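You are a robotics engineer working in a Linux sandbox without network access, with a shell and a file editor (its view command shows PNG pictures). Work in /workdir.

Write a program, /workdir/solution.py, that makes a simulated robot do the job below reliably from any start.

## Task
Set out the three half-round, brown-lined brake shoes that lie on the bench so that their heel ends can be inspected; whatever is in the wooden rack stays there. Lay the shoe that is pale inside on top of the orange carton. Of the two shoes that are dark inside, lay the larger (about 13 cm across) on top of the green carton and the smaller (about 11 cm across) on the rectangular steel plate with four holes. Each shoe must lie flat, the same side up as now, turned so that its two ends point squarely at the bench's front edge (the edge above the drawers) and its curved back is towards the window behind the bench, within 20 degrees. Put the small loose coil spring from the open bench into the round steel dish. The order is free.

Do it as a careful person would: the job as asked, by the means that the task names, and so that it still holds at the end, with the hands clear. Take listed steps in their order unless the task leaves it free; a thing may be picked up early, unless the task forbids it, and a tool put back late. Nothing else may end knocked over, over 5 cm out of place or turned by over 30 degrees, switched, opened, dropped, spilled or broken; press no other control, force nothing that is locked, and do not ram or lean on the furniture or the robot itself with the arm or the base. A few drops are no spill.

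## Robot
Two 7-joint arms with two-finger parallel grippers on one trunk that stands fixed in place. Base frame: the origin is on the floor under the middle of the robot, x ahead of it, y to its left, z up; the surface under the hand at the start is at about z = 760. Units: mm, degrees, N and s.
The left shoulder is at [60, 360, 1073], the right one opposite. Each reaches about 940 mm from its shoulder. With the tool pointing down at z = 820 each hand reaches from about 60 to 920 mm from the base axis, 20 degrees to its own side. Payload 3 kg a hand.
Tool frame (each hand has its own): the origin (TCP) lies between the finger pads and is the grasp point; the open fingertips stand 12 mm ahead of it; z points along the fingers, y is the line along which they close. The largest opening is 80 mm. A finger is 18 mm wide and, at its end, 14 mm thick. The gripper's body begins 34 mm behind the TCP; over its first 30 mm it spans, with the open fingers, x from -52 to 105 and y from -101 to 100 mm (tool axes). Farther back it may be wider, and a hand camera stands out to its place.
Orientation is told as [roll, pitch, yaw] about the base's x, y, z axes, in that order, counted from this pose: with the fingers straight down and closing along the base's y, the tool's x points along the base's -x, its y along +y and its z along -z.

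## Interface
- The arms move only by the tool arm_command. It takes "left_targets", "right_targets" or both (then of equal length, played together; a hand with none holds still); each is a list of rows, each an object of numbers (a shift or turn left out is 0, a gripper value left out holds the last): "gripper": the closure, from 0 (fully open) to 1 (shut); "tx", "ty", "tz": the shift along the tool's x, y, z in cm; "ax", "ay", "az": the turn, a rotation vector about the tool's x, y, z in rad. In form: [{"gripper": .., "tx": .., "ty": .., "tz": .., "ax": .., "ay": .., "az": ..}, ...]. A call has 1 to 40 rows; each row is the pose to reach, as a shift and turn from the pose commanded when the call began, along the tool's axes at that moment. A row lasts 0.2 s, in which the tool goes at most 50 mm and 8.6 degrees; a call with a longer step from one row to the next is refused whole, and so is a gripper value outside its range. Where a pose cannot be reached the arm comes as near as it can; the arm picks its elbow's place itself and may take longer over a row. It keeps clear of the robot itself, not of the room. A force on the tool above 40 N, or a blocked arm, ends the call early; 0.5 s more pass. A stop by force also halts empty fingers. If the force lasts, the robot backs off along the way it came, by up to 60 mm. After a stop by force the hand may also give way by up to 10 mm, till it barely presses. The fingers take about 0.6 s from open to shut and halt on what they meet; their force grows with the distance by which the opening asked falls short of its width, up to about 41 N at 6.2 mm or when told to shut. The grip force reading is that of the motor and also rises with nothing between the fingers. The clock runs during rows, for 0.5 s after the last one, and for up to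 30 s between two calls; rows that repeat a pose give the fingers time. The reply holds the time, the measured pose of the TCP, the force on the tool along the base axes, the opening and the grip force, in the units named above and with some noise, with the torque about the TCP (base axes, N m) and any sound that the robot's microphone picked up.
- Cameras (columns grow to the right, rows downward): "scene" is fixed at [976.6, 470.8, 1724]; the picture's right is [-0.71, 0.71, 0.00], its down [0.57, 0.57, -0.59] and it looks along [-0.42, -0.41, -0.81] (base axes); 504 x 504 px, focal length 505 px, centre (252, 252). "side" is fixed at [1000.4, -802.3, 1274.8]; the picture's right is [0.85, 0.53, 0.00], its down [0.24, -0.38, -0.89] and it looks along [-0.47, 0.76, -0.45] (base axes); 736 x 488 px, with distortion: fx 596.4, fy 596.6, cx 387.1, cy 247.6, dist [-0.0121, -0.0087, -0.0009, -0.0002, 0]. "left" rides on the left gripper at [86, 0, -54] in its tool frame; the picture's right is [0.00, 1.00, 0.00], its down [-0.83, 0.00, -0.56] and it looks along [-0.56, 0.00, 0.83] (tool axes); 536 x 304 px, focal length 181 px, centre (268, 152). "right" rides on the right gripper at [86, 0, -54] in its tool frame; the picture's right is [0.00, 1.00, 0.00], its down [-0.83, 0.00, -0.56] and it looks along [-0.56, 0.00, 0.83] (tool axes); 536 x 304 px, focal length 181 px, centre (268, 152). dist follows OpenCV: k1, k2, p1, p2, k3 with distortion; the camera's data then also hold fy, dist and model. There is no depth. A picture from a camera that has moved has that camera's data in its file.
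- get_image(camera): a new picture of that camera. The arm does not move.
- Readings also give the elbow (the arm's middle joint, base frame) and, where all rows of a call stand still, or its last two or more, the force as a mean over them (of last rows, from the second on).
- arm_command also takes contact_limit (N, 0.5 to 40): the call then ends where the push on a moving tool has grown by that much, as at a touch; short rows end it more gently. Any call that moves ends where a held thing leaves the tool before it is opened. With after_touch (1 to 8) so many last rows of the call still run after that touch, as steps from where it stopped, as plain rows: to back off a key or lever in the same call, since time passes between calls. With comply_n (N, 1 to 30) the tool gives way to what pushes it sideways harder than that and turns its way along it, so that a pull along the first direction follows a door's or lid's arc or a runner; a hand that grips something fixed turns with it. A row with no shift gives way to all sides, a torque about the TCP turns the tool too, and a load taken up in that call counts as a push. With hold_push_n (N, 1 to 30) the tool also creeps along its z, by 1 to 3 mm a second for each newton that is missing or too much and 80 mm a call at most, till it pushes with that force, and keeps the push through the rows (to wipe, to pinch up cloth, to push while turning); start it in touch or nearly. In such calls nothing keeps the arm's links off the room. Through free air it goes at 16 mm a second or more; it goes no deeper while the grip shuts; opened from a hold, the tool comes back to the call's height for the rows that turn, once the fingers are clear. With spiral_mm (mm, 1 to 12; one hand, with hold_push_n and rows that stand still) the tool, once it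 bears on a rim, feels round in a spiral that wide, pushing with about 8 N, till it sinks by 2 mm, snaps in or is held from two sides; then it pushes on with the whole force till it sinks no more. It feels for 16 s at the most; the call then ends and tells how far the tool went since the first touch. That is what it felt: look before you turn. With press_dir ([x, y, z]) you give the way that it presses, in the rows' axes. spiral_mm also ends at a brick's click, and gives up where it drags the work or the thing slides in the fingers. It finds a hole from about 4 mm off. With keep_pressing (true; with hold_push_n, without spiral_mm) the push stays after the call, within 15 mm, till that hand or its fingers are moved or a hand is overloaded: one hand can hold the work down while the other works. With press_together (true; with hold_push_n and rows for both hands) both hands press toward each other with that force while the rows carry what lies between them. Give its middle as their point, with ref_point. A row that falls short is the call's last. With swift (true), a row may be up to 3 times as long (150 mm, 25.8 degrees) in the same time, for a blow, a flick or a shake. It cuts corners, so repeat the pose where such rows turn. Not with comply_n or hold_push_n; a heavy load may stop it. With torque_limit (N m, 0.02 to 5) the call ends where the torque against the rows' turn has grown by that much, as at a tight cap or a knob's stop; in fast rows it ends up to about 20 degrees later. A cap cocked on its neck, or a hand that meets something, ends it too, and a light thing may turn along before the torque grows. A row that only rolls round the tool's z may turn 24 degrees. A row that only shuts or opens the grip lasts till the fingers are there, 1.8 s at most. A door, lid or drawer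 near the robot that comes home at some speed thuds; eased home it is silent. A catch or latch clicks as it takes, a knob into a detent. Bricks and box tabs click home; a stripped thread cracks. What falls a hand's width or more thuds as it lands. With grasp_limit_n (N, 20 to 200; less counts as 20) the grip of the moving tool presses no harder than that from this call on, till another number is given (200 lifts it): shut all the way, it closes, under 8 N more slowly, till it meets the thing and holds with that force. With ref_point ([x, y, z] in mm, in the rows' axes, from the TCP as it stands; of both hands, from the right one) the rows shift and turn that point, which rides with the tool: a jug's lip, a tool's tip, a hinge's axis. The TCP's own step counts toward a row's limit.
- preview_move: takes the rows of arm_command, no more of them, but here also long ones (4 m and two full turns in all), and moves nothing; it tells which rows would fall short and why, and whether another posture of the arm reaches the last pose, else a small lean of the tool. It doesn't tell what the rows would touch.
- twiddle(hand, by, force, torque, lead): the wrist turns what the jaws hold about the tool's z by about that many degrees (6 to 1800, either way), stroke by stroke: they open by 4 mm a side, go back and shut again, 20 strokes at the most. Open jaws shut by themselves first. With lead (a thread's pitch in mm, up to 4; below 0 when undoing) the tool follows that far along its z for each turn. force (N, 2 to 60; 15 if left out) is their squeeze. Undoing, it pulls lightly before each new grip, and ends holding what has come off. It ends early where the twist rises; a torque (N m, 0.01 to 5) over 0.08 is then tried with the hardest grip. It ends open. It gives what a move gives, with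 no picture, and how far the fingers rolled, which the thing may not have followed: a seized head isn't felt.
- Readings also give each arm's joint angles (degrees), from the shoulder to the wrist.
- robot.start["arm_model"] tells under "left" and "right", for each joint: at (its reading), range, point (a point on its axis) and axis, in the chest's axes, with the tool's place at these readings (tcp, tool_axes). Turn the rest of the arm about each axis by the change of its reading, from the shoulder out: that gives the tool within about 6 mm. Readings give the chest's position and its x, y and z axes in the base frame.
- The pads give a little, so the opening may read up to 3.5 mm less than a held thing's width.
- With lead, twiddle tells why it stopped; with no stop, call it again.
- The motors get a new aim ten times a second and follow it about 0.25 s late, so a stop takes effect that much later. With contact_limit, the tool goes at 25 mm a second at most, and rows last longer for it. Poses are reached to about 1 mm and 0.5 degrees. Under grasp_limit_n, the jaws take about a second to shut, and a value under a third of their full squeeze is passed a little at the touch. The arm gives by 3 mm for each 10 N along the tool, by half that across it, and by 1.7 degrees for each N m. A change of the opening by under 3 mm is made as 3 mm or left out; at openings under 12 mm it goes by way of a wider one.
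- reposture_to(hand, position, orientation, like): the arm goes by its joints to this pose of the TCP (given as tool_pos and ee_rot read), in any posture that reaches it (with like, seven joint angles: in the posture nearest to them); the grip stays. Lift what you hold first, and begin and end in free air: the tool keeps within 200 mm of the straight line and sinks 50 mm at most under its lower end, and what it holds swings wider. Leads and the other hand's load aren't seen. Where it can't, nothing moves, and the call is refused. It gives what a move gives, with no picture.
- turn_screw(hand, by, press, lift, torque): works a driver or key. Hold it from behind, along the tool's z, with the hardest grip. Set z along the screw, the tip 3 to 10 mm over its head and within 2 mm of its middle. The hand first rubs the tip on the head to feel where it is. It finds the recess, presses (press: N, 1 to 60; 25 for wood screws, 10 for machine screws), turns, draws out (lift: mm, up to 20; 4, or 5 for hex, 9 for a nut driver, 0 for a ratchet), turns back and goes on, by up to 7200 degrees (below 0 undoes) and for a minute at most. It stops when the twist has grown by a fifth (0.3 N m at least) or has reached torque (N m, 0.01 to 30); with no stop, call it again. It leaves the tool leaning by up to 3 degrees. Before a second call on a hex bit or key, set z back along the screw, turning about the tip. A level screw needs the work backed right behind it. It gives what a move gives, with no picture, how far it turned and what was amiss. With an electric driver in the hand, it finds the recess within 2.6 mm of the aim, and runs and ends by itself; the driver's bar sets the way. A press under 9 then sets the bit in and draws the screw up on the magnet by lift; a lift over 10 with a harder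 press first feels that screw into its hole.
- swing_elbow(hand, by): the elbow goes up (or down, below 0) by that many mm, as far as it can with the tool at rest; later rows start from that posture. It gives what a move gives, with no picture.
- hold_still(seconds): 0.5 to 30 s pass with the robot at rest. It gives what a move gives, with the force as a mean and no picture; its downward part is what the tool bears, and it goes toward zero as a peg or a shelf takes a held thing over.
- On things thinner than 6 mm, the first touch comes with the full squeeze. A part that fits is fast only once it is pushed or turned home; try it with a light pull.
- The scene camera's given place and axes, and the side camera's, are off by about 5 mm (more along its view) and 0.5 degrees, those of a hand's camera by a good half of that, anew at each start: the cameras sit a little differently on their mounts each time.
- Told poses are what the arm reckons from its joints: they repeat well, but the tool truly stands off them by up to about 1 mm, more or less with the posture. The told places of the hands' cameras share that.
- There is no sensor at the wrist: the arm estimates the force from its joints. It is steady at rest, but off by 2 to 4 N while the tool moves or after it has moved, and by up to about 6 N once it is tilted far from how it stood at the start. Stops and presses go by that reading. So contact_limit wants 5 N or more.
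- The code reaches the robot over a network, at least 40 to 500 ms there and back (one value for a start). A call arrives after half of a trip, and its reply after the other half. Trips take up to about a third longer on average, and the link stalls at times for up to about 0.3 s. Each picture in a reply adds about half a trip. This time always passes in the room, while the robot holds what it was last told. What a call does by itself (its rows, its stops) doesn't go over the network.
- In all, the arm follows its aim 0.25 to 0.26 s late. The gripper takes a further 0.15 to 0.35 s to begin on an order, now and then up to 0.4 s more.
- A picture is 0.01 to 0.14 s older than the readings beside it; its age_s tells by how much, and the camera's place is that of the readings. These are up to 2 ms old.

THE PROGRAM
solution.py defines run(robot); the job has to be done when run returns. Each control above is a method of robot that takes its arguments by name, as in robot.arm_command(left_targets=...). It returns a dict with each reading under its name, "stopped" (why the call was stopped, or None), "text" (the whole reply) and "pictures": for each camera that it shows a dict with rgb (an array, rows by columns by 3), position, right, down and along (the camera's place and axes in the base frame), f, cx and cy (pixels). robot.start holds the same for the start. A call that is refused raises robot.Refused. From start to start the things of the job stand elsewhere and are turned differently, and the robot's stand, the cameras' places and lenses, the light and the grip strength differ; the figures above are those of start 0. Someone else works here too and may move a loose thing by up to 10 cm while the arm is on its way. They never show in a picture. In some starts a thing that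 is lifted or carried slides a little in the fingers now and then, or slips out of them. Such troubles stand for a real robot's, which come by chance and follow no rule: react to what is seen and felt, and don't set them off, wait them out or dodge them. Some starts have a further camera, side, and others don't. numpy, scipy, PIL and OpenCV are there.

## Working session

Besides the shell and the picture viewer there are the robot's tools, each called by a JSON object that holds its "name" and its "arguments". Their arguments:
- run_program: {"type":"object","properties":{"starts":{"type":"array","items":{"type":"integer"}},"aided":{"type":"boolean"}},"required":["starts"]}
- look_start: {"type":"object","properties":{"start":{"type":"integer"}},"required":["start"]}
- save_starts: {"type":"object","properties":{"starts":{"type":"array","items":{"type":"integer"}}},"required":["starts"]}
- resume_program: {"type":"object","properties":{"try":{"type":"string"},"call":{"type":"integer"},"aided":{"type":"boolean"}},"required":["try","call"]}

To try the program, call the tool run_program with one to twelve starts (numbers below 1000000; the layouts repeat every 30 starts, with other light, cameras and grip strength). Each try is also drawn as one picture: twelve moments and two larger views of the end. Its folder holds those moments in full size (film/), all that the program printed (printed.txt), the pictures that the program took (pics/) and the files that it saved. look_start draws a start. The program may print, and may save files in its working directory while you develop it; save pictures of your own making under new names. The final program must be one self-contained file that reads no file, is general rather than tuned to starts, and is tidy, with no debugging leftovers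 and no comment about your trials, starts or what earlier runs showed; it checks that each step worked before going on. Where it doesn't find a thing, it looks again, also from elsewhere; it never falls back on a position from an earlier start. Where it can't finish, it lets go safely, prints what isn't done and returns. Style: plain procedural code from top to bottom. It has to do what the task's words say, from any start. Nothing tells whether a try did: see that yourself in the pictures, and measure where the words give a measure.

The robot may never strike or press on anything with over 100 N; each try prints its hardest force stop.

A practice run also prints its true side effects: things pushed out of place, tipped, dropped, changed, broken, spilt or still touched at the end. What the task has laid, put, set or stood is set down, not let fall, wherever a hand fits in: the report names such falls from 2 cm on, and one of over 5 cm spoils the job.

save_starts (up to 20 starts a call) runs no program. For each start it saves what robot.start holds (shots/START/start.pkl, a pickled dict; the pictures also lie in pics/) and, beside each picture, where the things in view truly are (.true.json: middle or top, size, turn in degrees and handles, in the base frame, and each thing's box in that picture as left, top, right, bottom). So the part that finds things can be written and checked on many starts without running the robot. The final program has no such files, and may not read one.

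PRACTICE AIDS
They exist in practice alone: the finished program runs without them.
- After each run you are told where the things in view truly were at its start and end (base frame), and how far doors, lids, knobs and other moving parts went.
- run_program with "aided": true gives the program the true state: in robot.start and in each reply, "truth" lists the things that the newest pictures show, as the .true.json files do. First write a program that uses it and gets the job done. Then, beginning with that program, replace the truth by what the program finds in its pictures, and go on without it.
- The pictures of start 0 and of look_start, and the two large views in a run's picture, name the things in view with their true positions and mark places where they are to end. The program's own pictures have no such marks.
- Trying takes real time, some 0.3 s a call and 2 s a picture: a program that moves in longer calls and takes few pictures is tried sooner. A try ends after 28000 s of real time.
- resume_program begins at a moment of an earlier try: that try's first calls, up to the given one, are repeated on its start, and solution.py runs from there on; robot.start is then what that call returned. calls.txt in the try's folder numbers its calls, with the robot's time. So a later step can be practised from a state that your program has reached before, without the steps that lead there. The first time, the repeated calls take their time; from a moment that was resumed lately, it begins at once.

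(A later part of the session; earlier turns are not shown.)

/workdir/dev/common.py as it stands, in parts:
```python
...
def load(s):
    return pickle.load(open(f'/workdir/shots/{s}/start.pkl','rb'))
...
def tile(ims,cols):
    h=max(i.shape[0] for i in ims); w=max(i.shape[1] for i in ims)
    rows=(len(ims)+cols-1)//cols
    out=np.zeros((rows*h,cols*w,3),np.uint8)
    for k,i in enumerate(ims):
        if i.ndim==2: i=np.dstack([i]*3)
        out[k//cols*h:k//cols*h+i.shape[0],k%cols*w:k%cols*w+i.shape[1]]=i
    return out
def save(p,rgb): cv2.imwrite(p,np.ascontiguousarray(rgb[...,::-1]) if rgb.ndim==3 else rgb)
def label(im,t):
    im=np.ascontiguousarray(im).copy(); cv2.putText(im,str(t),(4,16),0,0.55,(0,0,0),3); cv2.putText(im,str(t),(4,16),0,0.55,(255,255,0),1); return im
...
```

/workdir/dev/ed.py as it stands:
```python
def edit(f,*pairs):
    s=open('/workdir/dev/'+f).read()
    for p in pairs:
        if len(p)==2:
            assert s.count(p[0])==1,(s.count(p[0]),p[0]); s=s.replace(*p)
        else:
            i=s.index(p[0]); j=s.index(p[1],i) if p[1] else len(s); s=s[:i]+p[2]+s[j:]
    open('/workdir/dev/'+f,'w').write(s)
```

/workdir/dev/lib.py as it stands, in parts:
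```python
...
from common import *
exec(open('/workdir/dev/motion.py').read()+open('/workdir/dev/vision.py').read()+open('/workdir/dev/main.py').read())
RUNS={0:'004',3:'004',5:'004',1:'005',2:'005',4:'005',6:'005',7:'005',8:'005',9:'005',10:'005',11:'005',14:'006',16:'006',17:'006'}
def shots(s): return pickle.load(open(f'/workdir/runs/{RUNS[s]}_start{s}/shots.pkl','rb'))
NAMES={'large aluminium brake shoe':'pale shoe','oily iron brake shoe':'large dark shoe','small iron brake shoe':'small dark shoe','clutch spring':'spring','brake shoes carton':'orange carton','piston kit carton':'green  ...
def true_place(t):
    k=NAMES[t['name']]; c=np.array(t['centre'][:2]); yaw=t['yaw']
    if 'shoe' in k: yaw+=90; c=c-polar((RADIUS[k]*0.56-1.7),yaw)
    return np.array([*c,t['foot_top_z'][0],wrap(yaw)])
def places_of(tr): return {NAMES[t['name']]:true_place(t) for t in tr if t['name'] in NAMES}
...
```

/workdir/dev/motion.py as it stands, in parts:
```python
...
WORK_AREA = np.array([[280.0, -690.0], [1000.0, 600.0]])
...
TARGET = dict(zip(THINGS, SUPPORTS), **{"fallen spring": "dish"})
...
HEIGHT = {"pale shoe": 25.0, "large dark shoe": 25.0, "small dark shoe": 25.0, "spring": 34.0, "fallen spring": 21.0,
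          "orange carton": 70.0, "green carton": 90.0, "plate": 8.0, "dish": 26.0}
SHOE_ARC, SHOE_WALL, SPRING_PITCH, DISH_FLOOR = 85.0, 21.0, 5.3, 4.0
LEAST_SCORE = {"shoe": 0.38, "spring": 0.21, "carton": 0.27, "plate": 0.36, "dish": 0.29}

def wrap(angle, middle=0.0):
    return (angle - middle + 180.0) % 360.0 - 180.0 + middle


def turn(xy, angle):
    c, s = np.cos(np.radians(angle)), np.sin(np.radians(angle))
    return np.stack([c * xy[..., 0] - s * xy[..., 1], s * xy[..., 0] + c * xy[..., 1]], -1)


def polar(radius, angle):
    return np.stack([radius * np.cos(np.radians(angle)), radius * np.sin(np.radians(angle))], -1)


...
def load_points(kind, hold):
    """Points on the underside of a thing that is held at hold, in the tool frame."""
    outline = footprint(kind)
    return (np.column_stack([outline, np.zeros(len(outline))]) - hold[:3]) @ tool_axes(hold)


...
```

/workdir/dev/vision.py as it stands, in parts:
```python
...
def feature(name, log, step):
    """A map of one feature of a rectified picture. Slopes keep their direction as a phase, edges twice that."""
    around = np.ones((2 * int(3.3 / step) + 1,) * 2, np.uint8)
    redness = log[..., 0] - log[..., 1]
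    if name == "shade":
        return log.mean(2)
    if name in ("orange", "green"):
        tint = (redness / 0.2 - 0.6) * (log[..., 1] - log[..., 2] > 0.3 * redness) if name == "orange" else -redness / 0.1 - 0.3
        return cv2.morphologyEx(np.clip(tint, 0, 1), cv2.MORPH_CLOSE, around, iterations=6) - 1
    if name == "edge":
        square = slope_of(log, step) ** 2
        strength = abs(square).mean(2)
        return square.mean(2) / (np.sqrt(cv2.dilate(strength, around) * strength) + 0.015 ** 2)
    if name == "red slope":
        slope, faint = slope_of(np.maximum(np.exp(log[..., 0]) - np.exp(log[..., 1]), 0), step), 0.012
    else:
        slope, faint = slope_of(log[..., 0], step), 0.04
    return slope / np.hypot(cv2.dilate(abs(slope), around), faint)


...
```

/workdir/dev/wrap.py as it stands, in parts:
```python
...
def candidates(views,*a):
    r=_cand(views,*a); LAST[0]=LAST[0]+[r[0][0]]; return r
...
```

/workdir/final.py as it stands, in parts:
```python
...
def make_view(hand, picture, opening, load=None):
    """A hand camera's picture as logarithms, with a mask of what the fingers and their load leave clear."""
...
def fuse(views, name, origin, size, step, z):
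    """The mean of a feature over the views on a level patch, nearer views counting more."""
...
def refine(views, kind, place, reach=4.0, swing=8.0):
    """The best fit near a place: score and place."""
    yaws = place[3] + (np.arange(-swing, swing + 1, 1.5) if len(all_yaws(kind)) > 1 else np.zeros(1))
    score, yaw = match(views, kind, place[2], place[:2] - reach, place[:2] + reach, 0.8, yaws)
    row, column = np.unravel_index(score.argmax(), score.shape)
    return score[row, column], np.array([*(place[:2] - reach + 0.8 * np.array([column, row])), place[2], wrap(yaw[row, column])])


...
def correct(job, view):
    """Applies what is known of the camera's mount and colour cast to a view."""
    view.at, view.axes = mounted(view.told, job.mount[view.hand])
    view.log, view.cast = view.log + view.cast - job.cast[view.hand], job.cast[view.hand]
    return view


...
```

```bash
cd /workdir && python3 dev/sum.py 009 | grep -v "STOP.*INJECTED" | cut -c1-200; for s in 3 4 5 7 8 10; do echo "== $s"; grep -E "STOP |identify.*(spring|shoe)" runs/009_start$s/log.txt | grep -E "^  " | sed -E 's/stopped in row ([0-9]+).*comman/row \1/; s/ \[[^]]*\] \[[^]]*\]$//' | cut -c1-150; done
```

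```text
3 482.50 3mm/0d 1mm/0d 6mm/-1d 12mm TILT90 | picks 12 nopick 0 slips 4 search 9 failed 0 surveys 1 repost 0 maxcost 74.95 
    recheck fallen spring True [725 286 760 36] score (0.35) err [1.2 -1.8 4.0 0.0] tilt 90.00
    recheck fallen spring True [723 289 760 44] score (0.31) err [-0.8 1.2 4.0 0.0] tilt 90.00
    recheck fallen spring True [804 290 764 23] score (0.33) err [-3.6 -2.2 4.0 0.0] tilt 90.00
4 485.60 2mm/-1d 1mm/0d 4mm/-2d 4mm TILT90 | picks 10 nopick 1 slips 1 search 7 failed 0 surveys 1 repost 1 maxcost 8.81 
    recheck fallen spring True [513 275 760 40] score (0.40) err [-2.6 1.7 4.0 0.0] tilt 90.00
    recheck fallen spring True [512 277 760 40] score (0.42) err [-3.6 3.7 4.0 0.0] tilt 90.00
    recheck fallen spring True [689 359 760 98] score (0.32) err [0.7 -2.4 4.0 0.0] tilt 90.00
    recheck fallen spring True [690 359 760 106] score (0.27) err [2.5 -1.6 4.0 0.0] tilt 90.00
    recheck fallen spring True [769 292 764 71] score (0.22) err [-1.0 -2.2 4.0 0.0] tilt 90.00
    SHORT 210 right [840 -395 894 -207 25] 80 [774 -440 894 -30 25] [-11.8 74 11.1 23 -0.9 106 23]
    recheck fallen spring True [766 293 764 66] score (0.34) err [-4.0 -1.2 4.0 0.0] tilt 90.00
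5 455.00 1mm/2d 0mm/0d 2mm/-3d 2mm | picks 9 nopick 0 slips 0 search 5 failed 0 surveys 1 repost 1 maxcost 8.55 
7 944.30 4mm/-1d 0mm/0d 0mm/1d 1057mm TILT90 | picks 7 nopick 0 slips 0 search 4 failed 1 surveys 4 repost 3 maxcost 1.72 Not done: the spring is not laid out on the dish.
8 543.50 4mm/-4d 3mm/1d 6mm/-4d 16mm TILT90 | picks 8 nopick 0 slips 0 search 7 failed 0 surveys 1 repost 1 maxcost 80.22 
    recheck fallen spring True [732 154 760 100] score (0.36) err [0.4 5.8 4.0 0.0] tilt 90.00
    recheck fallen spring True [734 149 760 106] score (0.23) err [2.4 0.8 4.0 0.0] tilt 90.00
    SHORT 280 left [827 138 883 -137 25] 80 [852 185 845 -57 -1.4] [11.1 79 4.8 24 -4.2 76 -44]
    SHORT 281 left [821 151 907 -157 25] 80 [849 185 852 -60 -0.5] [11.1 78 5.1 24 -4.5 78 -47]
    recheck fallen spring True [765 275 764 54] score (0.34) err [-0.6 1.2 4.0 0.0] tilt 90.00
10 1582.60 88mm/-49d TILT64 0mm/-1d 1mm/-2d 1mm | picks 8 nopick 25 slips 0 search 33 failed 1 surveys 4 repost 3 maxcost 6.89 Not done: the large dark shoe is not laid out on the green carton.
Not done: the pale shoe is not laid out on the orange carton.
    SHORT 170 left [857 193 894 -120 25] 80 [811 209 898 -67 17.9] [13.1 72 7.4 27 -21 93 -50]
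    SHORT 208 right [883 -437 894 -219 25] 80 [797 -489 895 -64 25] [-14.2 73 -3.7 27 22 98 48]
    SHORT 213 right [839 -385 883 144 12.0] 80 [796 -382 891 -27 20] [-3.0 72 -3.9 28 11.6 100 22]
    SHORT 218 right [874 -454 899 -187 25] 80 [793 -485 899 -61 25] [-16.1 72 4.5 27 13.8 98 46]
    SHORT 223 right [837 -384 883 146 12.0] 80 [795 -381 894 -28 21] [-6.5 73 9.3 25 -0.1 101 26]
    SHORT 228 right [874 -452 899 -188 25] 80 [792 -483 899 -59 25] [-16.8 74 8.8 23 9.3 100 47]
    SHORT 233 right [837 -385 883 146 12.0] 80 [796 -379 894 -32 21] [-6.9 74 10.4 25 0.0 101 29]
    SHORT 238 right [874 -450 899 -192 25] 80 [792 -481 899 -59 25] [-16.8 72 8.3 28 9.8 98 46]
    SHORT 241 right [836 -385 883 147 12.0] 80 [805 -384 896 -47 22] [-9.6 73 13.6 26 2.2 98 43]
    SHORT 246 right [876 -438 899 -207 25] 80 [798 -491 899 -64 25] [-18.6 74 12.3 25 7.6 98 51]
    SHORT 251 right [836 -385 883 147 12.0] 80 [794 -378 895 -19.9 19.7] [-6.6 73 13.2 26 -6.1 101 19.1]
    SHORT 256 right [872 -458 899 -180 25] 80 [792 -489 899 -61 25] [-17.5 73 8.6 26 10.2 99 48]
    SHORT 261 right [836 -385 883 147 12.0] 80 [794 -378 894 -25 20] [-6.5 70 9.4 30 -1.1 99 23]
    SHORT 266 right [872 -454 899 -185 25] 80 [792 -486 899 -60 25] [-17.2 74 9.0 24 9.4 100 47]
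    SHORT 271 right [836 -385 883 147 12.0] 80 [794 -380 894 -27 21] [-7.4 73 13.2 26 -4.0 101 26]
    SHORT 276 right [873 -453 899 -187 25] 80 [791 -484 899 -59 25] [-17.2 72 9.5 27 8.6 99 46]
    SHORT 281 right [837 -385 883 146 12.0] 80 [794 -379 894 -28 21] [-5.7 71 6.0 28 2.9 100 26]
    SHORT 286 right [873 -452 899 -188 25] 80 [792 -483 899 -59 25] [-16.6 72 7.4 27 10.7 99 46]
    SHORT 289 right [837 -385 883 146 12.0] 80 [804 -384 897 -46 22] [-7.0 68 3.0 34 11.6 95 40]
    SHORT 294 right [878 -439 899 -206 25] 80 [798 -491 899 -66 25] [-17.8 73 8.8 26 10.9 97 52]
    SHORT 299 right [837 -384 883 146 12.0] 80 [796 -376 894 -28 20] [-5.1 74 5.5 23 3.1 102 26]
    SHORT 304 right [874 -452 899 -188 25] 80 [792 -484 899 -59 25] [-16.8 73 8.0 26 10.0 99 46]
    SHORT 307 right [837 -385 883 146 12.0] 80 [804 -382 898 -47 23] [-10.2 73 15.6 26 0.6 98 44]
    SHORT 312 right [878 -438 899 -208 25] 80 [798 -491 900 -65 25] [-19.0 76 16.8 21 3.0 99 53]
    SHORT 317 right [836 -385 883 147 12.0] 80 [794 -378 894 -26 21] [-7.4 73 14.6 26 -5.9 101 25]
    SHORT 322 right [872 -454 899 -186 25] 80 [791 -485 898 -59 25] [-17.8 72 10.3 28 8.2 98 46]
    SHORT 327 right [836 -385 883 147 12.0] 80 [794 -380 893 -29 21] [-8.3 72 14.3 29 -4.1 99 28]
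    SHORT 332 right [872 -451 899 -189 25] 80 [792 -484 899 -59 25] [-18.1 73 13.4 25 4.8 99 47]
    SHORT 337 right [836 -385 883 147 12.0] 80 [794 -379 894 -29 21] [-7.9 74 16.1 23 -6.1 102 28]
    SHORT 342 right [873 -451 899 -189 25] 80 [792 -483 900 -59 25] [-16.9 73 8.7 26 9.4 99 46]
    SHORT 347 right [836 -385 883 147 12.0] 80 [794 -379 893 -27 21] [-6.8 73 11.1 25 -2.0 101 25]
    SHORT 352 right [872 -453 899 -187 25] 80 [791 -485 899 -59 25] [-16.9 74 8.8 24 9.2 100 46]
    SHORT 357 right [837 -385 883 146 12.0] 80 [795 -380 894 -28 21] [-8.0 73 15.1 26 -5.3 100 27]
    SHORT 362 right [873 -453 899 -188 25] 80 [793 -485 900 -59 25] [-17.6 71 9.8 29 8.6 97 45]
    SHORT 365 right [837 -385 883 146 12.0] 80 [804 -383 896 -47 23] [-10.3 73 16.2 26 -0.1 98 44]
    SHORT 370 right [878 -439 899 -207 25] 80 [798 -491 900 -66 25] [-20 70 15.2 33 5.5 93 52]
    SHORT 375 right [837 -385 883 146 12.0] 80 [795 -378 894 -22 19.7] [-6.8 75 15.2 22 -7.7 102 21]
    SHORT 380 right [873 -457 899 -182 25] 80 [793 -488 899 -60 25] [-17.4 73 9.4 26 8.8 99 47]
    SHORT 385 right [837 -385 883 146 12.0] 80 [796 -379 894 -29 20] [-6.9 74 11.4 24 -1.8 101 27]
    SHORT 390 right [874 -452 899 -189 25] 80 [792 -484 899 -60 25] [-17.2 73 9.1 26 9.6 99 47]
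    SHORT 395 right [836 -385 883 147 12.0] 80 [795 -380 894 -27 21] [-7.7 74 14.9 25 -5.4 101 26]
    SHORT 400 right [873 -452 899 -188 25] 80 [791 -484 898 -59 25] [-16.4 75 7.7 22 10.3 101 46]
    SHORT 403 right [836 -385 883 147 12.0] 80 [804 -383 897 -47 23] [-8.3 73 8.8 25 6.6 99 42]
    SHORT 408 right [877 -438 899 -207 25] 80 [798 -490 900 -65 25] [-18.3 72 10.1 28 9.8 96 51]
    SHORT 413 right [836 -385 883 147 12.0] 80 [794 -378 893 -21 19.9] [-6.7 71 11.7 30 -4.5 99 19.8]
    SHORT 418 right [872 -458 899 -181 25] 80 [792 -489 899 -60 25] [-19.0 71 12.9 30 5.8 97 47]
    SHORT 423 right [836 -384 883 147 12.0] 80 [794 -379 894 -28 21] [-9.0 71 16.7 30 -6.9 98 27]
    SHORT 428 right [873 -452 899 -187 25] 80 [792 -483 899 -58 25] [-18.4 75 16.2 23 2.4 100 47]
    SHORT 429 right [893 -300 899 122 25] 80 [791 -482 899 -58 25] [-18.7 73 16.2 26 2.3 99 46]
    SHORT 432 right [837 -384 883 146 12.0] 80 [804 -382 896 -46 23] [-10.3 74 17.4 25 -1.5 99 43]
    SHORT 437 right [878 -439 899 -206 25] 80 [798 -490 899 -65 25] [-19.8 73 16.7 26 3.7 97 52]
    SHORT 512 left [825 82 894 187 25] None [766 122 824 32 25] [14.5 78 -2.9 27 21 93 43]
    SHORT 513 left [831 184 894 212 25] None [765 123 824 31 25] [14.6 78 -3.2 28 20 93 42]
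    SHORT 522 left [825 82 894 187 25] None [766 123 823 33 25] [16.4 79 -11.1 25 29 94 43]
    SHORT 523 left [832 184 894 213 25] None [766 123 825 32 25] [15.5 78 -6.8 27 24 93 42]
    SHORT 532 left [825 82 894 187 25] None [766 121 824 32 25] [14.4 78 -2.6 27 20 93 43]
    SHORT 533 left [831 184 894 212 25] None [764 121 825 31 25] [11.6 74 6.7 34 11.1 89 44]
== 3
   STOP 129 INJECTED 3 9 [769 298 836]
  identify fallen spring True [725 287 760 44] score (0.15 0.08 0.19 0.35 0.15 0.12) err [1.2 -0.8 4.0 0.0] tilt 90.00
   STOP 150 INJECTED 4 7 [820 291 817]
  identify fallen spring True [809 291 764 28] score (0.15 0.10 0.17 0.16 0.29 0.28) err [1.4 -1.2 4.0 0.0] tilt 90.00
  STOP 171 t 221.20 stopped in row 2 (right hand): the held thing left the tool; the comma [622 -31 799]
  identify large dark shoe True [668 -16.5 760 177] score (0.61 0.23) err [-0.8 1.1 0.0 0.0] tilt 0.00
   STOP 193 INJECTED 0 28 [632 -43 803]
  identify large dark shoe True [672 -28 760 169] score (0.60 0.23) err [-0.9 1.3 0.0 0.0] tilt 0.00
   STOP 214 t 271.10 stopped in row 4 (right hand): the held thing left the tool; the comma [640 -52 802]
  identify large dark shoe True [675 -33 760 169] score (0.58 0.29 0.29) err [-1.5 1.4 0.0 0.0] tilt 0.00
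  STOP 234 t 294.20 stopped in row 2 (right hand): the held thing left the tool; the comma [626 -40 799]
  identify large dark shoe True [671 -30 760 172] score (0.61 0.23) err [-1.6 0.8 0.0 0.0] tilt 0.00
   STOP 273 INJECTED 1 24 [580 60 803]
  identify pale shoe True [637 65 760 129] score (0.73) err [-0.6 1.2 0.0 0.0] tilt 0.00
   STOP 294 t 374.30 stopped in row 6 (right hand): the held thing left the tool; the comma [576 -17.4 803]
  identify pale shoe True [630 8.6 760 126] score (0.74) err [-0.7 2.3 0.0 1.0] tilt 0.00
   STOP 334 INJECTED 3 21 [650 375 804]
  identify small dark shoe True [655 353 760 108] score (0.64 0.30) err [-0.8 0.1 0.0 2.0] tilt 0.00
== 4
   STOP 129 INJECTED 3 13 [604 299 825]
  identify fallen spring True [516 272 760 36] score (0.12 0.15 0.15 0.31 0.16 0.12) err [-0.4 -0.7 4.0 0.0] tilt 90.00
   STOP 150 INJECTED 7 12 [742 297 829]
  identify fallen spring True [689 358 760 94] score (0.10 0.09 0.20 0.31 0.12 0.12) err [1.1 -2.6 4.0 0.0] tilt 90.00
    identify large dark shoe True [683 -109 760 176] score (0.60) err [-1.3 -0.1 0.0 -1.5] tilt 0.00
   STOP 204 INJECTED 17 26 [819 -356 903]
  identify large dark shoe True [792 -371 760 54] score (0.61 0.27) err [0.4 0.4 0.0 1.0] tilt 0.00
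   STOP 242 INJECTED 0 29 [572 197 804]
  identify pale shoe True [573 199 760 68] score (0.68 0.27) err [0.0 1.2 0.0 1.0] tilt 0.00
  STOP 280 t 400.90 row 2 [582 391 799]
  identify small dark shoe True [548 372 760 24] score (0.60 0.30) err [0.2 0.7 0.0 -0.5] tilt 0.00
   STOP 302 INJECTED 8 13 [734 166 815]
  identify small dark shoe True [636 188 760 -11.5] score (0.61 0.29 0.12) err [0.7 -0.3 0.0 -0.5] tilt 0.00
== 5
   STOP 129 INJECTED 1 8 [712 87 837]
  identify spring True [700 32 760 0.0] score (0.46 0.09 0.13 0.11) err [-0.1 -0.4 0.0 0.0] tilt 0.00
   STOP 150 INJECTED 4 7 [732 162 825]
  identify spring True [730 154 764 0.0] score (0.39 0.42 0.13 0.13) err [-0.8 -0.4 0.0 0.0] tilt 0.00
   STOP 190 INJECTED 11 27 [648 -249 802]
  identify large dark shoe True [622 -281 760 76] score (0.62) err [0.1 0.8 0.0 0.5] tilt 0.00
   STOP 229 INJECTED 15 29 [544 -225 806]
  identify pale shoe True [511 -240 760 52] score (0.70) err [1.8 0.7 0.0 -1.5] tilt 0.00
   STOP 269 INJECTED 0 37 [580 395 807]
  identify small dark shoe True [615 391 760 -126] score (0.61) err [-1.4 -0.6 0.0 -0.5] tilt 0.00
== 7
   STOP 129 INJECTED 0 13 [528 353 813]
  identify spring False None score (0.12 0.12) true [-233 639 -4.0 61 90]
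  identify spring False None score (0.22 0.20 0.17 0.15 0.17 0.28) true [-233 639 -4.0 61 90]
   STOP 162 INJECTED 12 20 [734 -261 898]
  identify large dark shoe True [647 -265 760 18.5] score (0.65 0.30) err [-0.3 0.2 0.0 -0.5] tilt 0.00
   STOP 202 INJECTED 24 40 [617 -207 822]
  identify pale shoe True [656 -203 760 156] score (0.77 0.31) err [-1.0 -0.7 0.0 1.0] tilt 0.00
   STOP 242 INJECTED 1 26 [582 418 804]
  identify small dark shoe True [616 441 760 -158] score (0.60) err [0.6 -1.4 0.0 -3.5] tilt 0.00
== 8
   STOP 129 INJECTED 4 13 [741 162 815]
  identify fallen spring True [732 149 760 100] score (0.17 0.13 0.14 0.37 0.21 0.15) err [0.4 0.8 4.0 0.0] tilt 90.00
   STOP 150 INJECTED 9 12 [771 289 817]
  identify fallen spring True [767 274 764 54] score (0.18 0.13 0.16 0.24 0.32 0.13) err [1.4 0.2 4.0 0.0] tilt 90.00
   STOP 174 INJECTED 1 29 [535 -97 842]
  identify large dark shoe True [558 -44 760 -78] score (0.55 0.31) err [-0.6 -0.5 0.0 -0.5] tilt 0.00
   STOP 213 INJECTED 16 22 [597 -173 888]
  identify pale shoe True [510 -178 760 28] score (0.72 0.25) err [0.6 1.4 0.0 -0.5] tilt 0.00
   STOP 253 INJECTED 12 15 [850 135 822]
  identify small dark shoe True [806 173 768 -5.5] score (0.42 0.19 0.60) err [-0.1 -0.5 0.0 0.5] tilt 0.00
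    identify small dark shoe True [838 165 768 -3.5] score (0.44 0.21 0.59) err [-0.0 -1.6 0.0 0.5] tilt 0.00
== 10
    identify spring True [718 61 760 0.0] score (0.41 0.20 0.12 0.12) err [0.2 0.2 0.0 0.0] tilt 0.00
   STOP 143 INJECTED 7 11 [799 276 838]
  identify spring True [756 233 760 0.0] score (0.51 0.27 0.18 0.12 0.11 0.12) err [-0.3 0.1 0.0 0.0] tilt 0.00
   STOP 164 INJECTED 8 10 [819 291 825]
  identify spring True [815 286 764 0.0] score (0.35 0.41 0.13 0.15 0.11 0.14) err [0.4 -0.2 0.0 0.0] tilt 0.00
   STOP 202 INJECTED 28 39 [858 -405 897]
  identify large dark shoe True [840 -425 760 54] score (0.61 0.28) err [1.2 0.9 0.0 -2.0] tilt 0.00
    identify large dark shoe True [840 -425 760 56] score (0.59 0.27) err [1.2 1.5 0.0 -0.5] tilt 0.00
    identify large dark shoe True [840 -425 760 56] score (0.61 0.27) err [1.2 0.9 0.0 -0.5] tilt 0.00
    identify large dark shoe True [839 -425 760 57] score (0.60 0.27) err [0.4 1.2 0.0 1.0] tilt 0.00
    identify large dark shoe True [839 -425 760 57] score (0.61 0.28) err [0.6 1.1 0.0 1.0] tilt 0.00
    identify large dark shoe True [839 -425 760 57] score (0.62 0.27) err [0.7 1.0 0.0 1.0] tilt 0.00
    identify large dark shoe True [839 -425 760 57] score (0.62 0.28) err [0.9 0.9 0.0 1.0] tilt 0.00
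    identify large dark shoe True [840 -425 760 56] score (0.62 0.27) err [1.1 0.9 0.0 -0.5] tilt 0.00
    identify large dark shoe True [840 -425 760 56] score (0.59 0.27) err [1.1 1.1 0.0 -0.5] tilt 0.00
    identify large dark shoe True [840 -425 760 56] score (0.61 0.28) err [1.1 1.4 0.0 -0.5] tilt 0.00
    identify large dark shoe True [840 -425 760 56] score (0.59 0.28) err [1.2 0.8 0.0 -0.5] tilt 0.00
    identify large dark shoe True [839 -425 760 57] score (0.60 0.28) err [0.4 1.1 0.0 1.0] tilt 0.00
    identify large dark shoe True [839 -425 760 57] score (0.60 0.27) err [0.6 1.0 0.0 1.0] tilt 0.00
    identify large dark shoe True [839 -425 760 57] score (0.62 0.27) err [0.7 0.9 0.0 1.0] tilt 0.00
    identify large dark shoe True [839 -425 760 57] score (0.62 0.27) err [0.9 0.8 0.0 1.0] tilt 0.00
    identify large dark shoe True [840 -425 760 56] score (0.60 0.27) err [1.0 0.8 0.0 -0.5] tilt 0.00
    identify large dark shoe True [840 -425 760 56] score (0.60 0.27) err [1.1 1.0 0.0 -0.5] tilt 0.00
    identify large dark shoe True [840 -425 760 56] score (0.62 0.28) err [1.1 1.3 0.0 -0.5] tilt 0.00
    identify large dark shoe True [840 -425 760 56] score (0.62 0.27) err [1.2 0.7 0.0 -0.5] tilt 0.00
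    identify large dark shoe True [840 -425 760 57] score (0.61 0.27) err [1.2 1.0 0.0 1.0] tilt 0.00
    identify large dark shoe True [839 -425 760 57] score (0.59 0.27) err [0.6 0.9 0.0 1.0] tilt 0.00
    identify large dark shoe True [839 -425 760 57] score (0.63 0.28) err [0.7 0.8 0.0 1.0] tilt 0.00
    identify large dark shoe True [839 -424 760 57] score (0.60 0.28) err [0.9 1.5 0.0 1.0] tilt 0.00
    identify large dark shoe True [840 -425 760 56] score (0.60 0.27) err [1.0 1.5 0.0 -0.5] tilt 0.00
    identify large dark shoe True [840 -425 760 56] score (0.61 0.28) err [1.1 0.9 0.0 -0.5] tilt 0.00
   STOP 452 INJECTED 23 30 [620 -363 888]
  identify pale shoe False None score (0.16 0.26) true [570 -317 759 -49 64]
  identify pale shoe False None score (0.62 0.26 0.15) true [570 -317 759 -49 64]
   STOP 485 INJECTED 3 24 [623 336 815]
  identify small dark shoe True [641 375 760 -132] score (0.62 0.27) err [-0.5 -0.3 0.0 -0.5] tilt 0.00
```

```bash
cd /workdir && grep -A12 "> survey" runs/009_start10/log.txt | grep -E "shoe|survey" | tail -12 | cut -c1-160; echo; grep -h -B4 "release at" runs/00[5-9]*/log.txt | grep -E "release at" | awk '{if ($3>1.5||$3<-1.5) print}' | cut -c1-60 | head -20; for f in runs/00[789]*/log.txt; do awk '/< pick_up True/{t=$5; k=$8} /held thing left/{printf "%s %.1f row%s; ", k, $4-t, $8}' $f; done
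```

```text
> survey n 693
 identify large dark shoe True [784 -542 850 -0.5] score (0.34 0.19 0.54 0.10 0.32) err [0.9 0.9 0.0 0.5] tilt 0.00
 identify pale shoe False None score (0.34 0.19 0.54 0.10 0.32) true [570 -317 759 -49 64]
 identify small dark shoe True [782 150 768 -2.0] score (0.42 0.20 0.42 0.16 0.56) err [0.4 1.5 0.0 0.0] tilt 0.00
< survey [-2.5 -2.1 0.6 -0.2 -0.2 -0.1] [-1.2 -0.8 6.6 -0.1 0.0 -0.1] 0.10 None [570 -317 759 -49 64]
> lay large dark shoe 120.00 n 813
> survey n 821
 identify large dark shoe False None score (0.28 0.17 0.27 0.11 0.30) true [783 -542 850 -1.0 0.0]
 identify pale shoe False None score (0.28 0.17 0.27 0.11 0.30) true [570 -317 759 -49 64]
 identify small dark shoe True [782 150 768 -2.0] score (0.40 0.20 0.27 0.16 0.56) err [0.4 1.5 0.0 0.0] tilt 0.00
< survey [-2.4 -2.1 0.5 -0.2 -0.3 -0.1] [-1.2 -0.9 6.8 -0.1 0.0 -0.1] 0.19 None [570 -317 759 -49 64]
> lay large dark shoe 120.00 n 941

  release at 2.10 gap 21.60 STOPPED
  release at 1.70 gap 22.20 STOPPED
  release at 2.10 gap 18.40 STOPPED
(large 3.2 row7; (large 2.4 row2; (spring 3.4 row9; (small 3.3 row5; (large 1.8 row2; (large 2.8 row4; (large 1.7 row2; (pale 3.4 row6; (small 1.7 row2; 
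```

```bash
cd /workdir && grep -E "identify green" runs/009_start10/log.txt runs/009_start7/log.txt | cut -c1-160; cat > dev/v.py <<'E'
import sys; sys.path.insert(0,'/workdir/dev')
from lib import *
S,m,c=pickle.load(open(f'/workdir/runs/009_start10/shots.pkl','rb')); job=SimpleNamespace(mount=m,cast=c)
V=[correct(job,make_view(e['hand'],e['pic'],80)) for e in S if e['n']>821 and e['tag']==['survey']][::2]
P=places_of([e for e in S if e['n']>821][8]['truth']); print(len(V),P)
g=np.array([816,-543,760,112.])
print(refine(V,'green carton',g)); print(candidates(V,'green carton',760,*WORK_AREA,2))
o=np.array([300.,-700]); sz=(350,300)
im=fuse(V,'shade',o,sz,2.0,850).real; gr=fuse(V,'green',o,sz,2.0,850).real; ed=abs(fuse(V,'edge',o,sz,2.0,850))
save('/tmp/a.png',tile([np.uint8(np.clip(128+100*im,0,255)),np.uint8(np.clip(255+255*gr,0,255)),np.uint8(np.clip(400*ed,0,255))],3))
E
python3 dev/v.py
```

```text
runs/009_start10/log.txt: identify green carton True [816 -542 760 112] score (0.52) err [0.0 1.0 0.0 0.0] tilt 0.00
runs/009_start10/log.txt:  identify green carton True [816 -541 760 111] score (0.50) err [0.4 2.2 0.0 0.0] tilt 0.00
runs/009_start10/log.txt:    identify green carton True [817 -543 760 112] score (0.49) err [0.8 0.2 0.0 0.0] tilt 0.00
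runs/009_start10/log.txt:    identify green carton True [816 -541 760 111] score (0.46) err [0.4 2.2 0.0 0.0] tilt 0.00
runs/009_start10/log.txt:    identify green carton True [816 -540 760 111] score (0.49) err [0.0 2.6 0.0 0.0] tilt 0.00
runs/009_start10/log.txt:    identify green carton True [817 -542 760 112] score (0.48) err [1.2 0.6 0.0 0.0] tilt 0.00
runs/009_start10/log.txt:    identify green carton True [817 -543 760 112] score (0.51) err [0.8 0.2 0.0 0.0] tilt 0.00
runs/009_start10/log.txt:    identify green carton True [817 -542 760 112] score (0.48) err [1.2 0.6 0.0 0.0] tilt 0.00
runs/009_start10/log.txt:    identify green carton True [817 -542 760 111] score (0.48) err [0.8 1.0 0.0 0.0] tilt 0.00
runs/009_start10/log.txt:    identify green carton True [816 -541 760 111] score (0.48) err [0.4 2.2 0.0 0.0] tilt 0.00
runs/009_start10/log.txt:    identify green carton True [818 -543 760 112] score (0.46) err [1.6 0.2 0.0 0.0] tilt 0.00
runs/009_start10/log.txt:    identify green carton True [816 -541 760 111] score (0.50) err [0.4 2.2 0.0 0.0] tilt 0.00
runs/009_start10/log.txt:    identify green carton True [818 -543 760 112] score (0.44) err [1.6 0.2 0.0 0.0] tilt 0.00
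runs/009_start10/log.txt:    identify green carton True [816 -540 760 111] score (0.47) err [-0.4 3.0 0.0 0.0] tilt 0.00
runs/009_start10/log.txt:    identify green carton True [816 -541 760 111] score (0.48) err [-0.0 1.8 0.0 0.0] tilt 0.00
runs/009_start10/log.txt:    identify green carton True [816 -541 760 111] score (0.49) err [0.4 2.2 0.0 0.0] tilt 0.00
runs/009_start10/log.txt:    identify green carton True [816 -540 760 111] score (0.48) err [-0.0 2.6 0.0 0.0] tilt 0.00
runs/009_start10/log.txt:    identify green carton True [816 -541 760 111] score (0.50) err [0.4 2.2 0.0 0.0] tilt 0.00
runs/009_start10/log.txt:    identify green carton True [818 -543 760 112] score (0.47) err [1.6 0.2 0.0 0.0] tilt 0.00
runs/009_start10/log.txt:    identify green carton True [817 -542 760 112] score (0.49) err [1.2 0.6 0.0 0.0] tilt 0.00
runs/009_start10/log.txt:    identify green carton True [816 -540 760 111] score (0.48) err [-0.0 2.6 0.0 0.0] tilt 0.00
runs/009_start10/log.txt:    identify green carton True [816 -541 760 111] score (0.48) err [-0.4 2.2 0.0 0.0] tilt 0.00
runs/009_start10/log.txt:    identify green carton True [818 -543 760 112] score (0.47) err [1.6 0.2 0.0 0.0] tilt 0.00
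runs/009_start10/log.txt:    identify green carton True [817 -542 760 112] score (0.50) err [1.2 0.6 0.0 0.0] tilt 0.00
runs/009_start10/log.txt:    identify green carton True [817 -542 760 111] score (0.48) err [0.8 1.0 0.0 0.0] tilt 0.00
runs/009_start10/log.txt:    identify green carton True [817 -542 760 112] score (0.47) err [1.2 0.6 0.0 0.0] tilt 0.00
runs/009_start10/log.txt: identify green carton True [816 -542 760 112] score (0.53) err [0.0 1.0 0.0 0.0] tilt 0.00
runs/009_start10/log.txt: identify green carton True [816 -542 760 112] score (0.33) err [0.0 1.0 0.0 0.0] tilt 0.00
runs/009_start10/log.txt: identify green carton True [286 315 760 91] score (0.31) err [-530 858 0.0 0.0] tilt 0.00
runs/009_start7/log.txt: identify green carton True [818 -321 760 94] score (0.50) err [0.4 -1.2 0.0 0.0] tilt 0.00
runs/009_start7/log.txt:  identify green carton True [818 -320 760 94] score (0.58) err [0.0 0.0 0.0 0.0] tilt 0.00
runs/009_start7/log.txt: identify green carton True [818 -320 760 94] score (0.34) err [0.4 -0.4 0.0 0.0] tilt 0.00
runs/009_start7/log.txt: identify green carton True [818 -320 760 94] score (0.34) err [0.4 -0.4 0.0 0.0] tilt 0.00
runs/009_start7/log.txt: identify green carton True [818 -321 760 94] score (0.32) err [0.4 -1.2 0.0 0.0] tilt 0.00
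29 {'pale shoe': array([ 570.43911003, -317.34740176,  759.        ,  -49.        ]), 'orange carton': array([ 605., -429.,  760.,   93.]), 'large dark shoe': array([ 782.66477323, -542.45304158,  850.        ,   -1.        ]), 'green carton': array([ 816., -543.,  760.,  112.]), 'small dark shoe': array([781.55550954, 148.88854119, 768.        ,  -2.        ]), 'plate': array([809., 147., 760.,   2.]), 'spring': array([819., 291., 764.,  84.]), 'dish': array([820., 290., 760., -90.])}
(np.float64(0.3060925006866455), array([ 816. , -542.2,  760. ,  111.5]))
[(np.float64(0.3057311475276947), array([286.4, 314.8, 760. ,  91. ])), (np.float64(0.2108132243156433), array([292. , 472.4, 760. ,  89.5]))]
```

View /tmp/a.png

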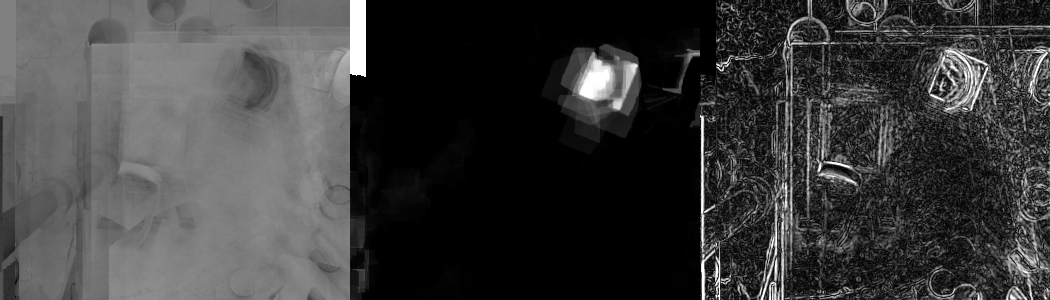

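```bash
cd /workdir && cat > dev/groups.py <<'E'
import sys; sys.path.insert(0,'/workdir/dev')
from lib import *
def groups(run):
    "yields tag, entries, views(lazy)"
    S,m,c=pickle.load(open(run+'/shots.pkl','rb')); job=SimpleNamespace(mount=m,cast=c); G=[]
    for e in S:
        t=e['tag'][-1]
        if G and t in('survey','search') and G[-1][0]==t and e['n']-G[-1][1][-1]['n']<=(6 if t=='survey' else 3) and (t=='survey' or len(G[-1][1])<5): G[-1][1].append(e)
        else: G.append((t,[e]))
    for t,E in G:
        if t=='survey':
            if len(E)<40: continue
            E=E[::2]
        P={}
        for e in E:
            for x in e['truth'] or []:
                if x['name'] in NAMES: P[NAMES[x['name']]]=np.r_[true_place(x),x['tilt']]
        yield t,E,P,lambda E=E:[correct(job,make_view(e['hand'],e['pic'],None if e['gap']<30 and not e['held'] and e['tag'][-1]=='pick_up' else e['gap'],load_points(*e['held']) if e['held'] else None)) for e in E]
RUNS=[r for r in sorted(glob.glob('/workdir/runs/*')) if r.split('/')[-1]>='007']
E
cat > dev/ct.py <<'E'
from groups import *
import lib
old=lib.feature
def mk(o): return lambda name,log,step: old(name,log,step)+(o if name in('orange','green') else 0)
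R={}
for run in RUNS[int(sys.argv[1])::2]:
    for t,E,P,V in groups(run):
        e=E[0]; ks=[]
        if t=='carry' and e['held'] and 'carton' in TARGET[e['held'][0]]: ks=[TARGET[e['held'][0]]]
        if t=='survey': ks=['green carton','orange carton']
        for k in ks:
            if k not in P: continue
            v=V(); p=P[k][:4]; covered_=any(abs(P[s][2]-760-HEIGHT[k])<2 for s in P if 'shoe' in s)
            for o in (0,0.4):
                lib.feature=mk(o)
                if t=='survey':
                    c=candidates(v,k,760,*WORK_AREA,3); tr=[s for s,f in c if np.hypot(*(f-p)[:2])<6]+[0]; wr=[s for s,f in c if np.hypot(*(f-p)[:2])>70]+[0]
                else:
                    tr=[refine(v,k,p)[0]]; wr=[candidates(v,k,760,p[:2]+d-20,p[:2]+d+20,1)[0][0] for d in polar(60,np.array([0,120,240]))]
                R.setdefault((t,k[:5],covered_,o),[]).append((max(tr),max(wr)))
for k,r in sorted(R.items()): r=np.array(r); print(k,len(r),'true',np.sort(r[:,0])[:3].round(2),'wrong',np.sort(r[:,1])[-3:].round(2))
E
cd dev; time (python3 ct.py 0 > /tmp/o0 & python3 ct.py 1 > /tmp/o1; wait); sort /tmp/o0 /tmp/o1
```

```text
('carry', 'green', False, 0) 6 true [0.34 0.4  0.41] wrong [0.23 0.23 0.24]
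('carry', 'green', False, 0) 8 true [0.35 0.37 0.41] wrong [0.21 0.21 0.25]
('carry', 'green', False, 0.4) 6 true [0.4  0.46 0.47] wrong [0.28 0.32 0.34]
('carry', 'green', False, 0.4) 8 true [0.41 0.44 0.46] wrong [0.24 0.27 0.3 ]
('carry', 'orang', False, 0) 5 true [0.42 0.43 0.43] wrong [0.22 0.23 0.25]
('carry', 'orang', False, 0) 7 true [0.43 0.43 0.43] wrong [0.25 0.27 0.28]
('carry', 'orang', False, 0.4) 5 true [0.49 0.49 0.5 ] wrong [0.27 0.27 0.37]
('carry', 'orang', False, 0.4) 7 true [0.5  0.5  0.51] wrong [0.3  0.3  0.31]
('survey', 'green', False, 0) 7 true [0.46 0.48 0.5 ] wrong [0.23 0.25 0.26]
('survey', 'green', False, 0) 7 true [0.5  0.51 0.51] wrong [0.25 0.26 0.26]
('survey', 'green', False, 0.4) 7 true [0.62 0.64 0.66] wrong [0. 0. 0.]
('survey', 'green', False, 0.4) 7 true [0.66 0.67 0.67] wrong [0. 0. 0.]
('survey', 'green', True, 0) 10 true [0.   0.32 0.32] wrong [0.28 0.31 0.31]
('survey', 'green', True, 0.4) 10 true [0.47 0.48 0.48] wrong [0.31 0.32 0.32]
('survey', 'orang', False, 0) 7 true [0.59 0.6  0.61] wrong [0. 0. 0.]
('survey', 'orang', False, 0) 9 true [0.54 0.54 0.55] wrong [0.   0.   0.26]
('survey', 'orang', False, 0.4) 7 true [0.75 0.76 0.77] wrong [0. 0. 0.]
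('survey', 'orang', False, 0.4) 9 true [0.7  0.7  0.71] wrong [0. 0. 0.]
('survey', 'orang', True, 0) 8 true [0.54 0.56 0.57] wrong [0.21 0.21 0.22]
('survey', 'orang', True, 0.4) 8 true [0.7  0.72 0.73] wrong [0. 0. 0.]
real	7m58.154s
user	11m59.045s
sys	0m4.784s
```

```bash
cd /workdir && python3 - <<'E'
import sys; sys.path.insert(0,'dev')
from ed import edit
edit('vision.py',('iterations=6) - 1','iterations=6) - 0.6'))
edit('motion.py',('"carton": 0.27','"carton": 0.34'))
E
cat > dev/fs1.py <<'E'
from groups import *
# cache: small set of view groups for the fallen spring; true place or None
out=[]; ns=0
for run in RUNS:
    nneg=0; nsv=0
    for t,E,P,V in groups(run):
        sp=P.get('spring'); tool=E[0]['tool'][0]
        if E[0]['held'] or sp is None and t!='search': continue
        fallen=sp is not None and sp[4]>60 and sp[2]>750
        if fallen: sp=sp.copy(); sp[2]+=4; sp[3]=wrap(sp[3]+90)
        near=fallen and np.hypot(*(sp[:2]-tool[:2]))<(170 if t=='search' else 70)
        if t=='survey':
            if not fallen and nsv or (not fallen and run[-1] not in '0378'): continue
            nsv+=1
        elif t=='search' and not near:
            nneg+=1
            if nneg>3: continue
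        elif not near: continue
        out.append((run.split('/')[-1],E[0]['n'],t,sp[:4] if fallen and (near or t=='survey') else None,tool,P,[(e['hand'],e['pic'],e['gap']) for e in E]))
        print(out[-1][:3],fallen,end='; ')
M={r.split('/')[-1]:pickle.load(open(r+'/shots.pkl','rb'))[1:] for r in RUNS}
pickle.dump((out,M),open('/tmp/fs.pkl','wb'))
E
cd dev; python3 fs1.py | tr -d "'" | sed 's/_start/s/g' | cut -c1-3000; ls -la /tmp/fs.pkl
```

```text
(007s0, 3, survey) False; (008s1, 148, search) False; (008s2, 125, search) False; (008s2, 163, search) False; (008s2, 233, search) False; (008s6, 216, search) False; (008s7, 3, survey) False; (008s7, 131, search) True; (008s7, 141, search) True; (008s7, 199, search) True; (008s7, 233, survey) True; (008s7, 360, pick_up) True; (008s7, 362, pick_up) True; (008s7, 397, inspect) True; (008s7, 408, survey) True; (008s7, 527, pick_up) True; (008s7, 529, pick_up) True; (008s7, 564, inspect) True; (008s7, 566, search) True; (008s9, 221, search) False; (009s10, 3, survey) False; (009s10, 125, search) False; (009s10, 146, search) False; (009s10, 167, search) False; (009s3, 3, survey) False; (009s3, 132, search) True; (009s3, 142, pick_up) True; (009s3, 144, pick_up) True; (009s3, 153, search) True; (009s3, 174, search) True; (009s3, 196, search) True; (009s3, 217, search) True; (009s3, 337, search) True; (009s3, 372, inspect) True; (009s4, 132, search) True; (009s4, 142, pick_up) True; (009s4, 144, pick_up) True; (009s4, 153, search) True; (009s4, 163, pick_up) True; (009s4, 165, pick_up) True; (009s4, 177, inspect) True; (009s4, 185, search) True; (009s4, 207, search) True; (009s4, 245, search) True; (009s4, 340, inspect) True; (009s5, 132, search) False; (009s5, 153, search) False; (009s5, 193, search) False; (009s7, 3, survey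) False; (009s7, 132, search) False; (009s7, 142, search) False; (009s7, 165, search) False; (009s8, 3, survey) False; (009s8, 132, search) True; (009s8, 142, pick_up) True; (009s8, 144, pick_up) True; (009s8, 153, search) True; (009s8, 177, search) True; (009s8, 216, search) True; (009s8, 256, search) True; (009s8, 293, search) True; (009s8, 309, inspect) True; 
-rw-r--r-- 1 agent agent 208947980 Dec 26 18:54 /tmp/fs.pkl
```

```bash
cd /workdir/dev && cat > fs2.py <<'E'
from lib import *
import lib
out,M=pickle.load(open('/tmp/fs.pkl','rb'))
def views(o):
    job=SimpleNamespace(mount=M[o[0]][0],cast=M[o[0]][1]); return [correct(job,make_view(h,p,g)) for h,p,g in o[6]]
def evaluate(surveys=False,show=None):
    T={};W={}
    for o in out:
        run,n,t,sp,tool,P,_=o
        if (t=='survey')!=surveys: continue
        V=views(o); c=tool[:2] if t=='search' else None if sp is None else sp[:2]
        lo,hi=WORK_AREA if t=='survey' else (c-150,c+150) if t=='search' else (c-50,c+50)
        key=t if t in('search','survey') else 'single'
        C=candidates(V,'fallen spring',760,lo,hi,3)
        up=P.get('spring')
        for s,f in C:
            if up is None or np.hypot(*(f-up[:4])[:2])>(22 if sp is not None else 15): W.setdefault(key,[]).append((round(s,2),run,n,f,o)); break
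        if sp is not None:
            s,f=candidates(V,'fallen spring',sp[2],sp[:2]-7,sp[:2]+7,1)[0]; d=turn((f-sp)[:2],-sp[3])
            T.setdefault(key,[]).append((round(s,2),run,n,f,o,abs(d[0]),abs(d[1]),abs(wrap(2*(f[3]-sp[3]))/2)))
    for k in T:
        T[k].sort(key=lambda x:x[0]); W[k].sort(key=lambda x:-x[0]); e=np.array([x[5:] for x in T[k]])
        print(k,'true',*[x[0] for x in T[k]][:14],'| wrong',*[x[0] for x in W[k]][:6],'| err rms',np.sqrt((e**2).mean(0)).round(1))
    if show:
        ims=[]
        for k in T:
            for L in (T[k][:8],W[k][:8]):
                for x in L:
                    V=views(x[4]); f=x[3]; im=fuse(V,'shade',f[:2]-35,(140,140),0.5,f[2]+18).real
                    ims.append(label(np.dstack([np.uint8(np.clip(150+110*im,0,255))]*3),f'{x[0]} {x[1][2]}s{x[1][9:]} {x[2]}'))
                ims+=[ims[0]*0]*(8-len(L))
        save('/tmp/a.png',tile(ims,8))
if __name__=='__main__': evaluate(show=True)
E
time python3 fs2.py
```

```text
search true 0.18 0.18 0.28 0.29 0.3 0.31 0.32 0.32 0.34 0.36 0.37 0.44 | wrong 0.21 0.18 0.18 0.18 0.17 0.17 | err rms [1.7 1.7 4.8]
single true 0.22 0.25 0.25 0.27 0.28 0.31 0.33 0.33 0.33 0.34 0.34 0.34 0.35 0.36 | wrong 0.22 0.19 0.19 0.19 0.18 0.17 | err rms [3.9 2.5 7.9]
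real	0m51.195s
user	1m8.311s
sys	0m0.264s
```

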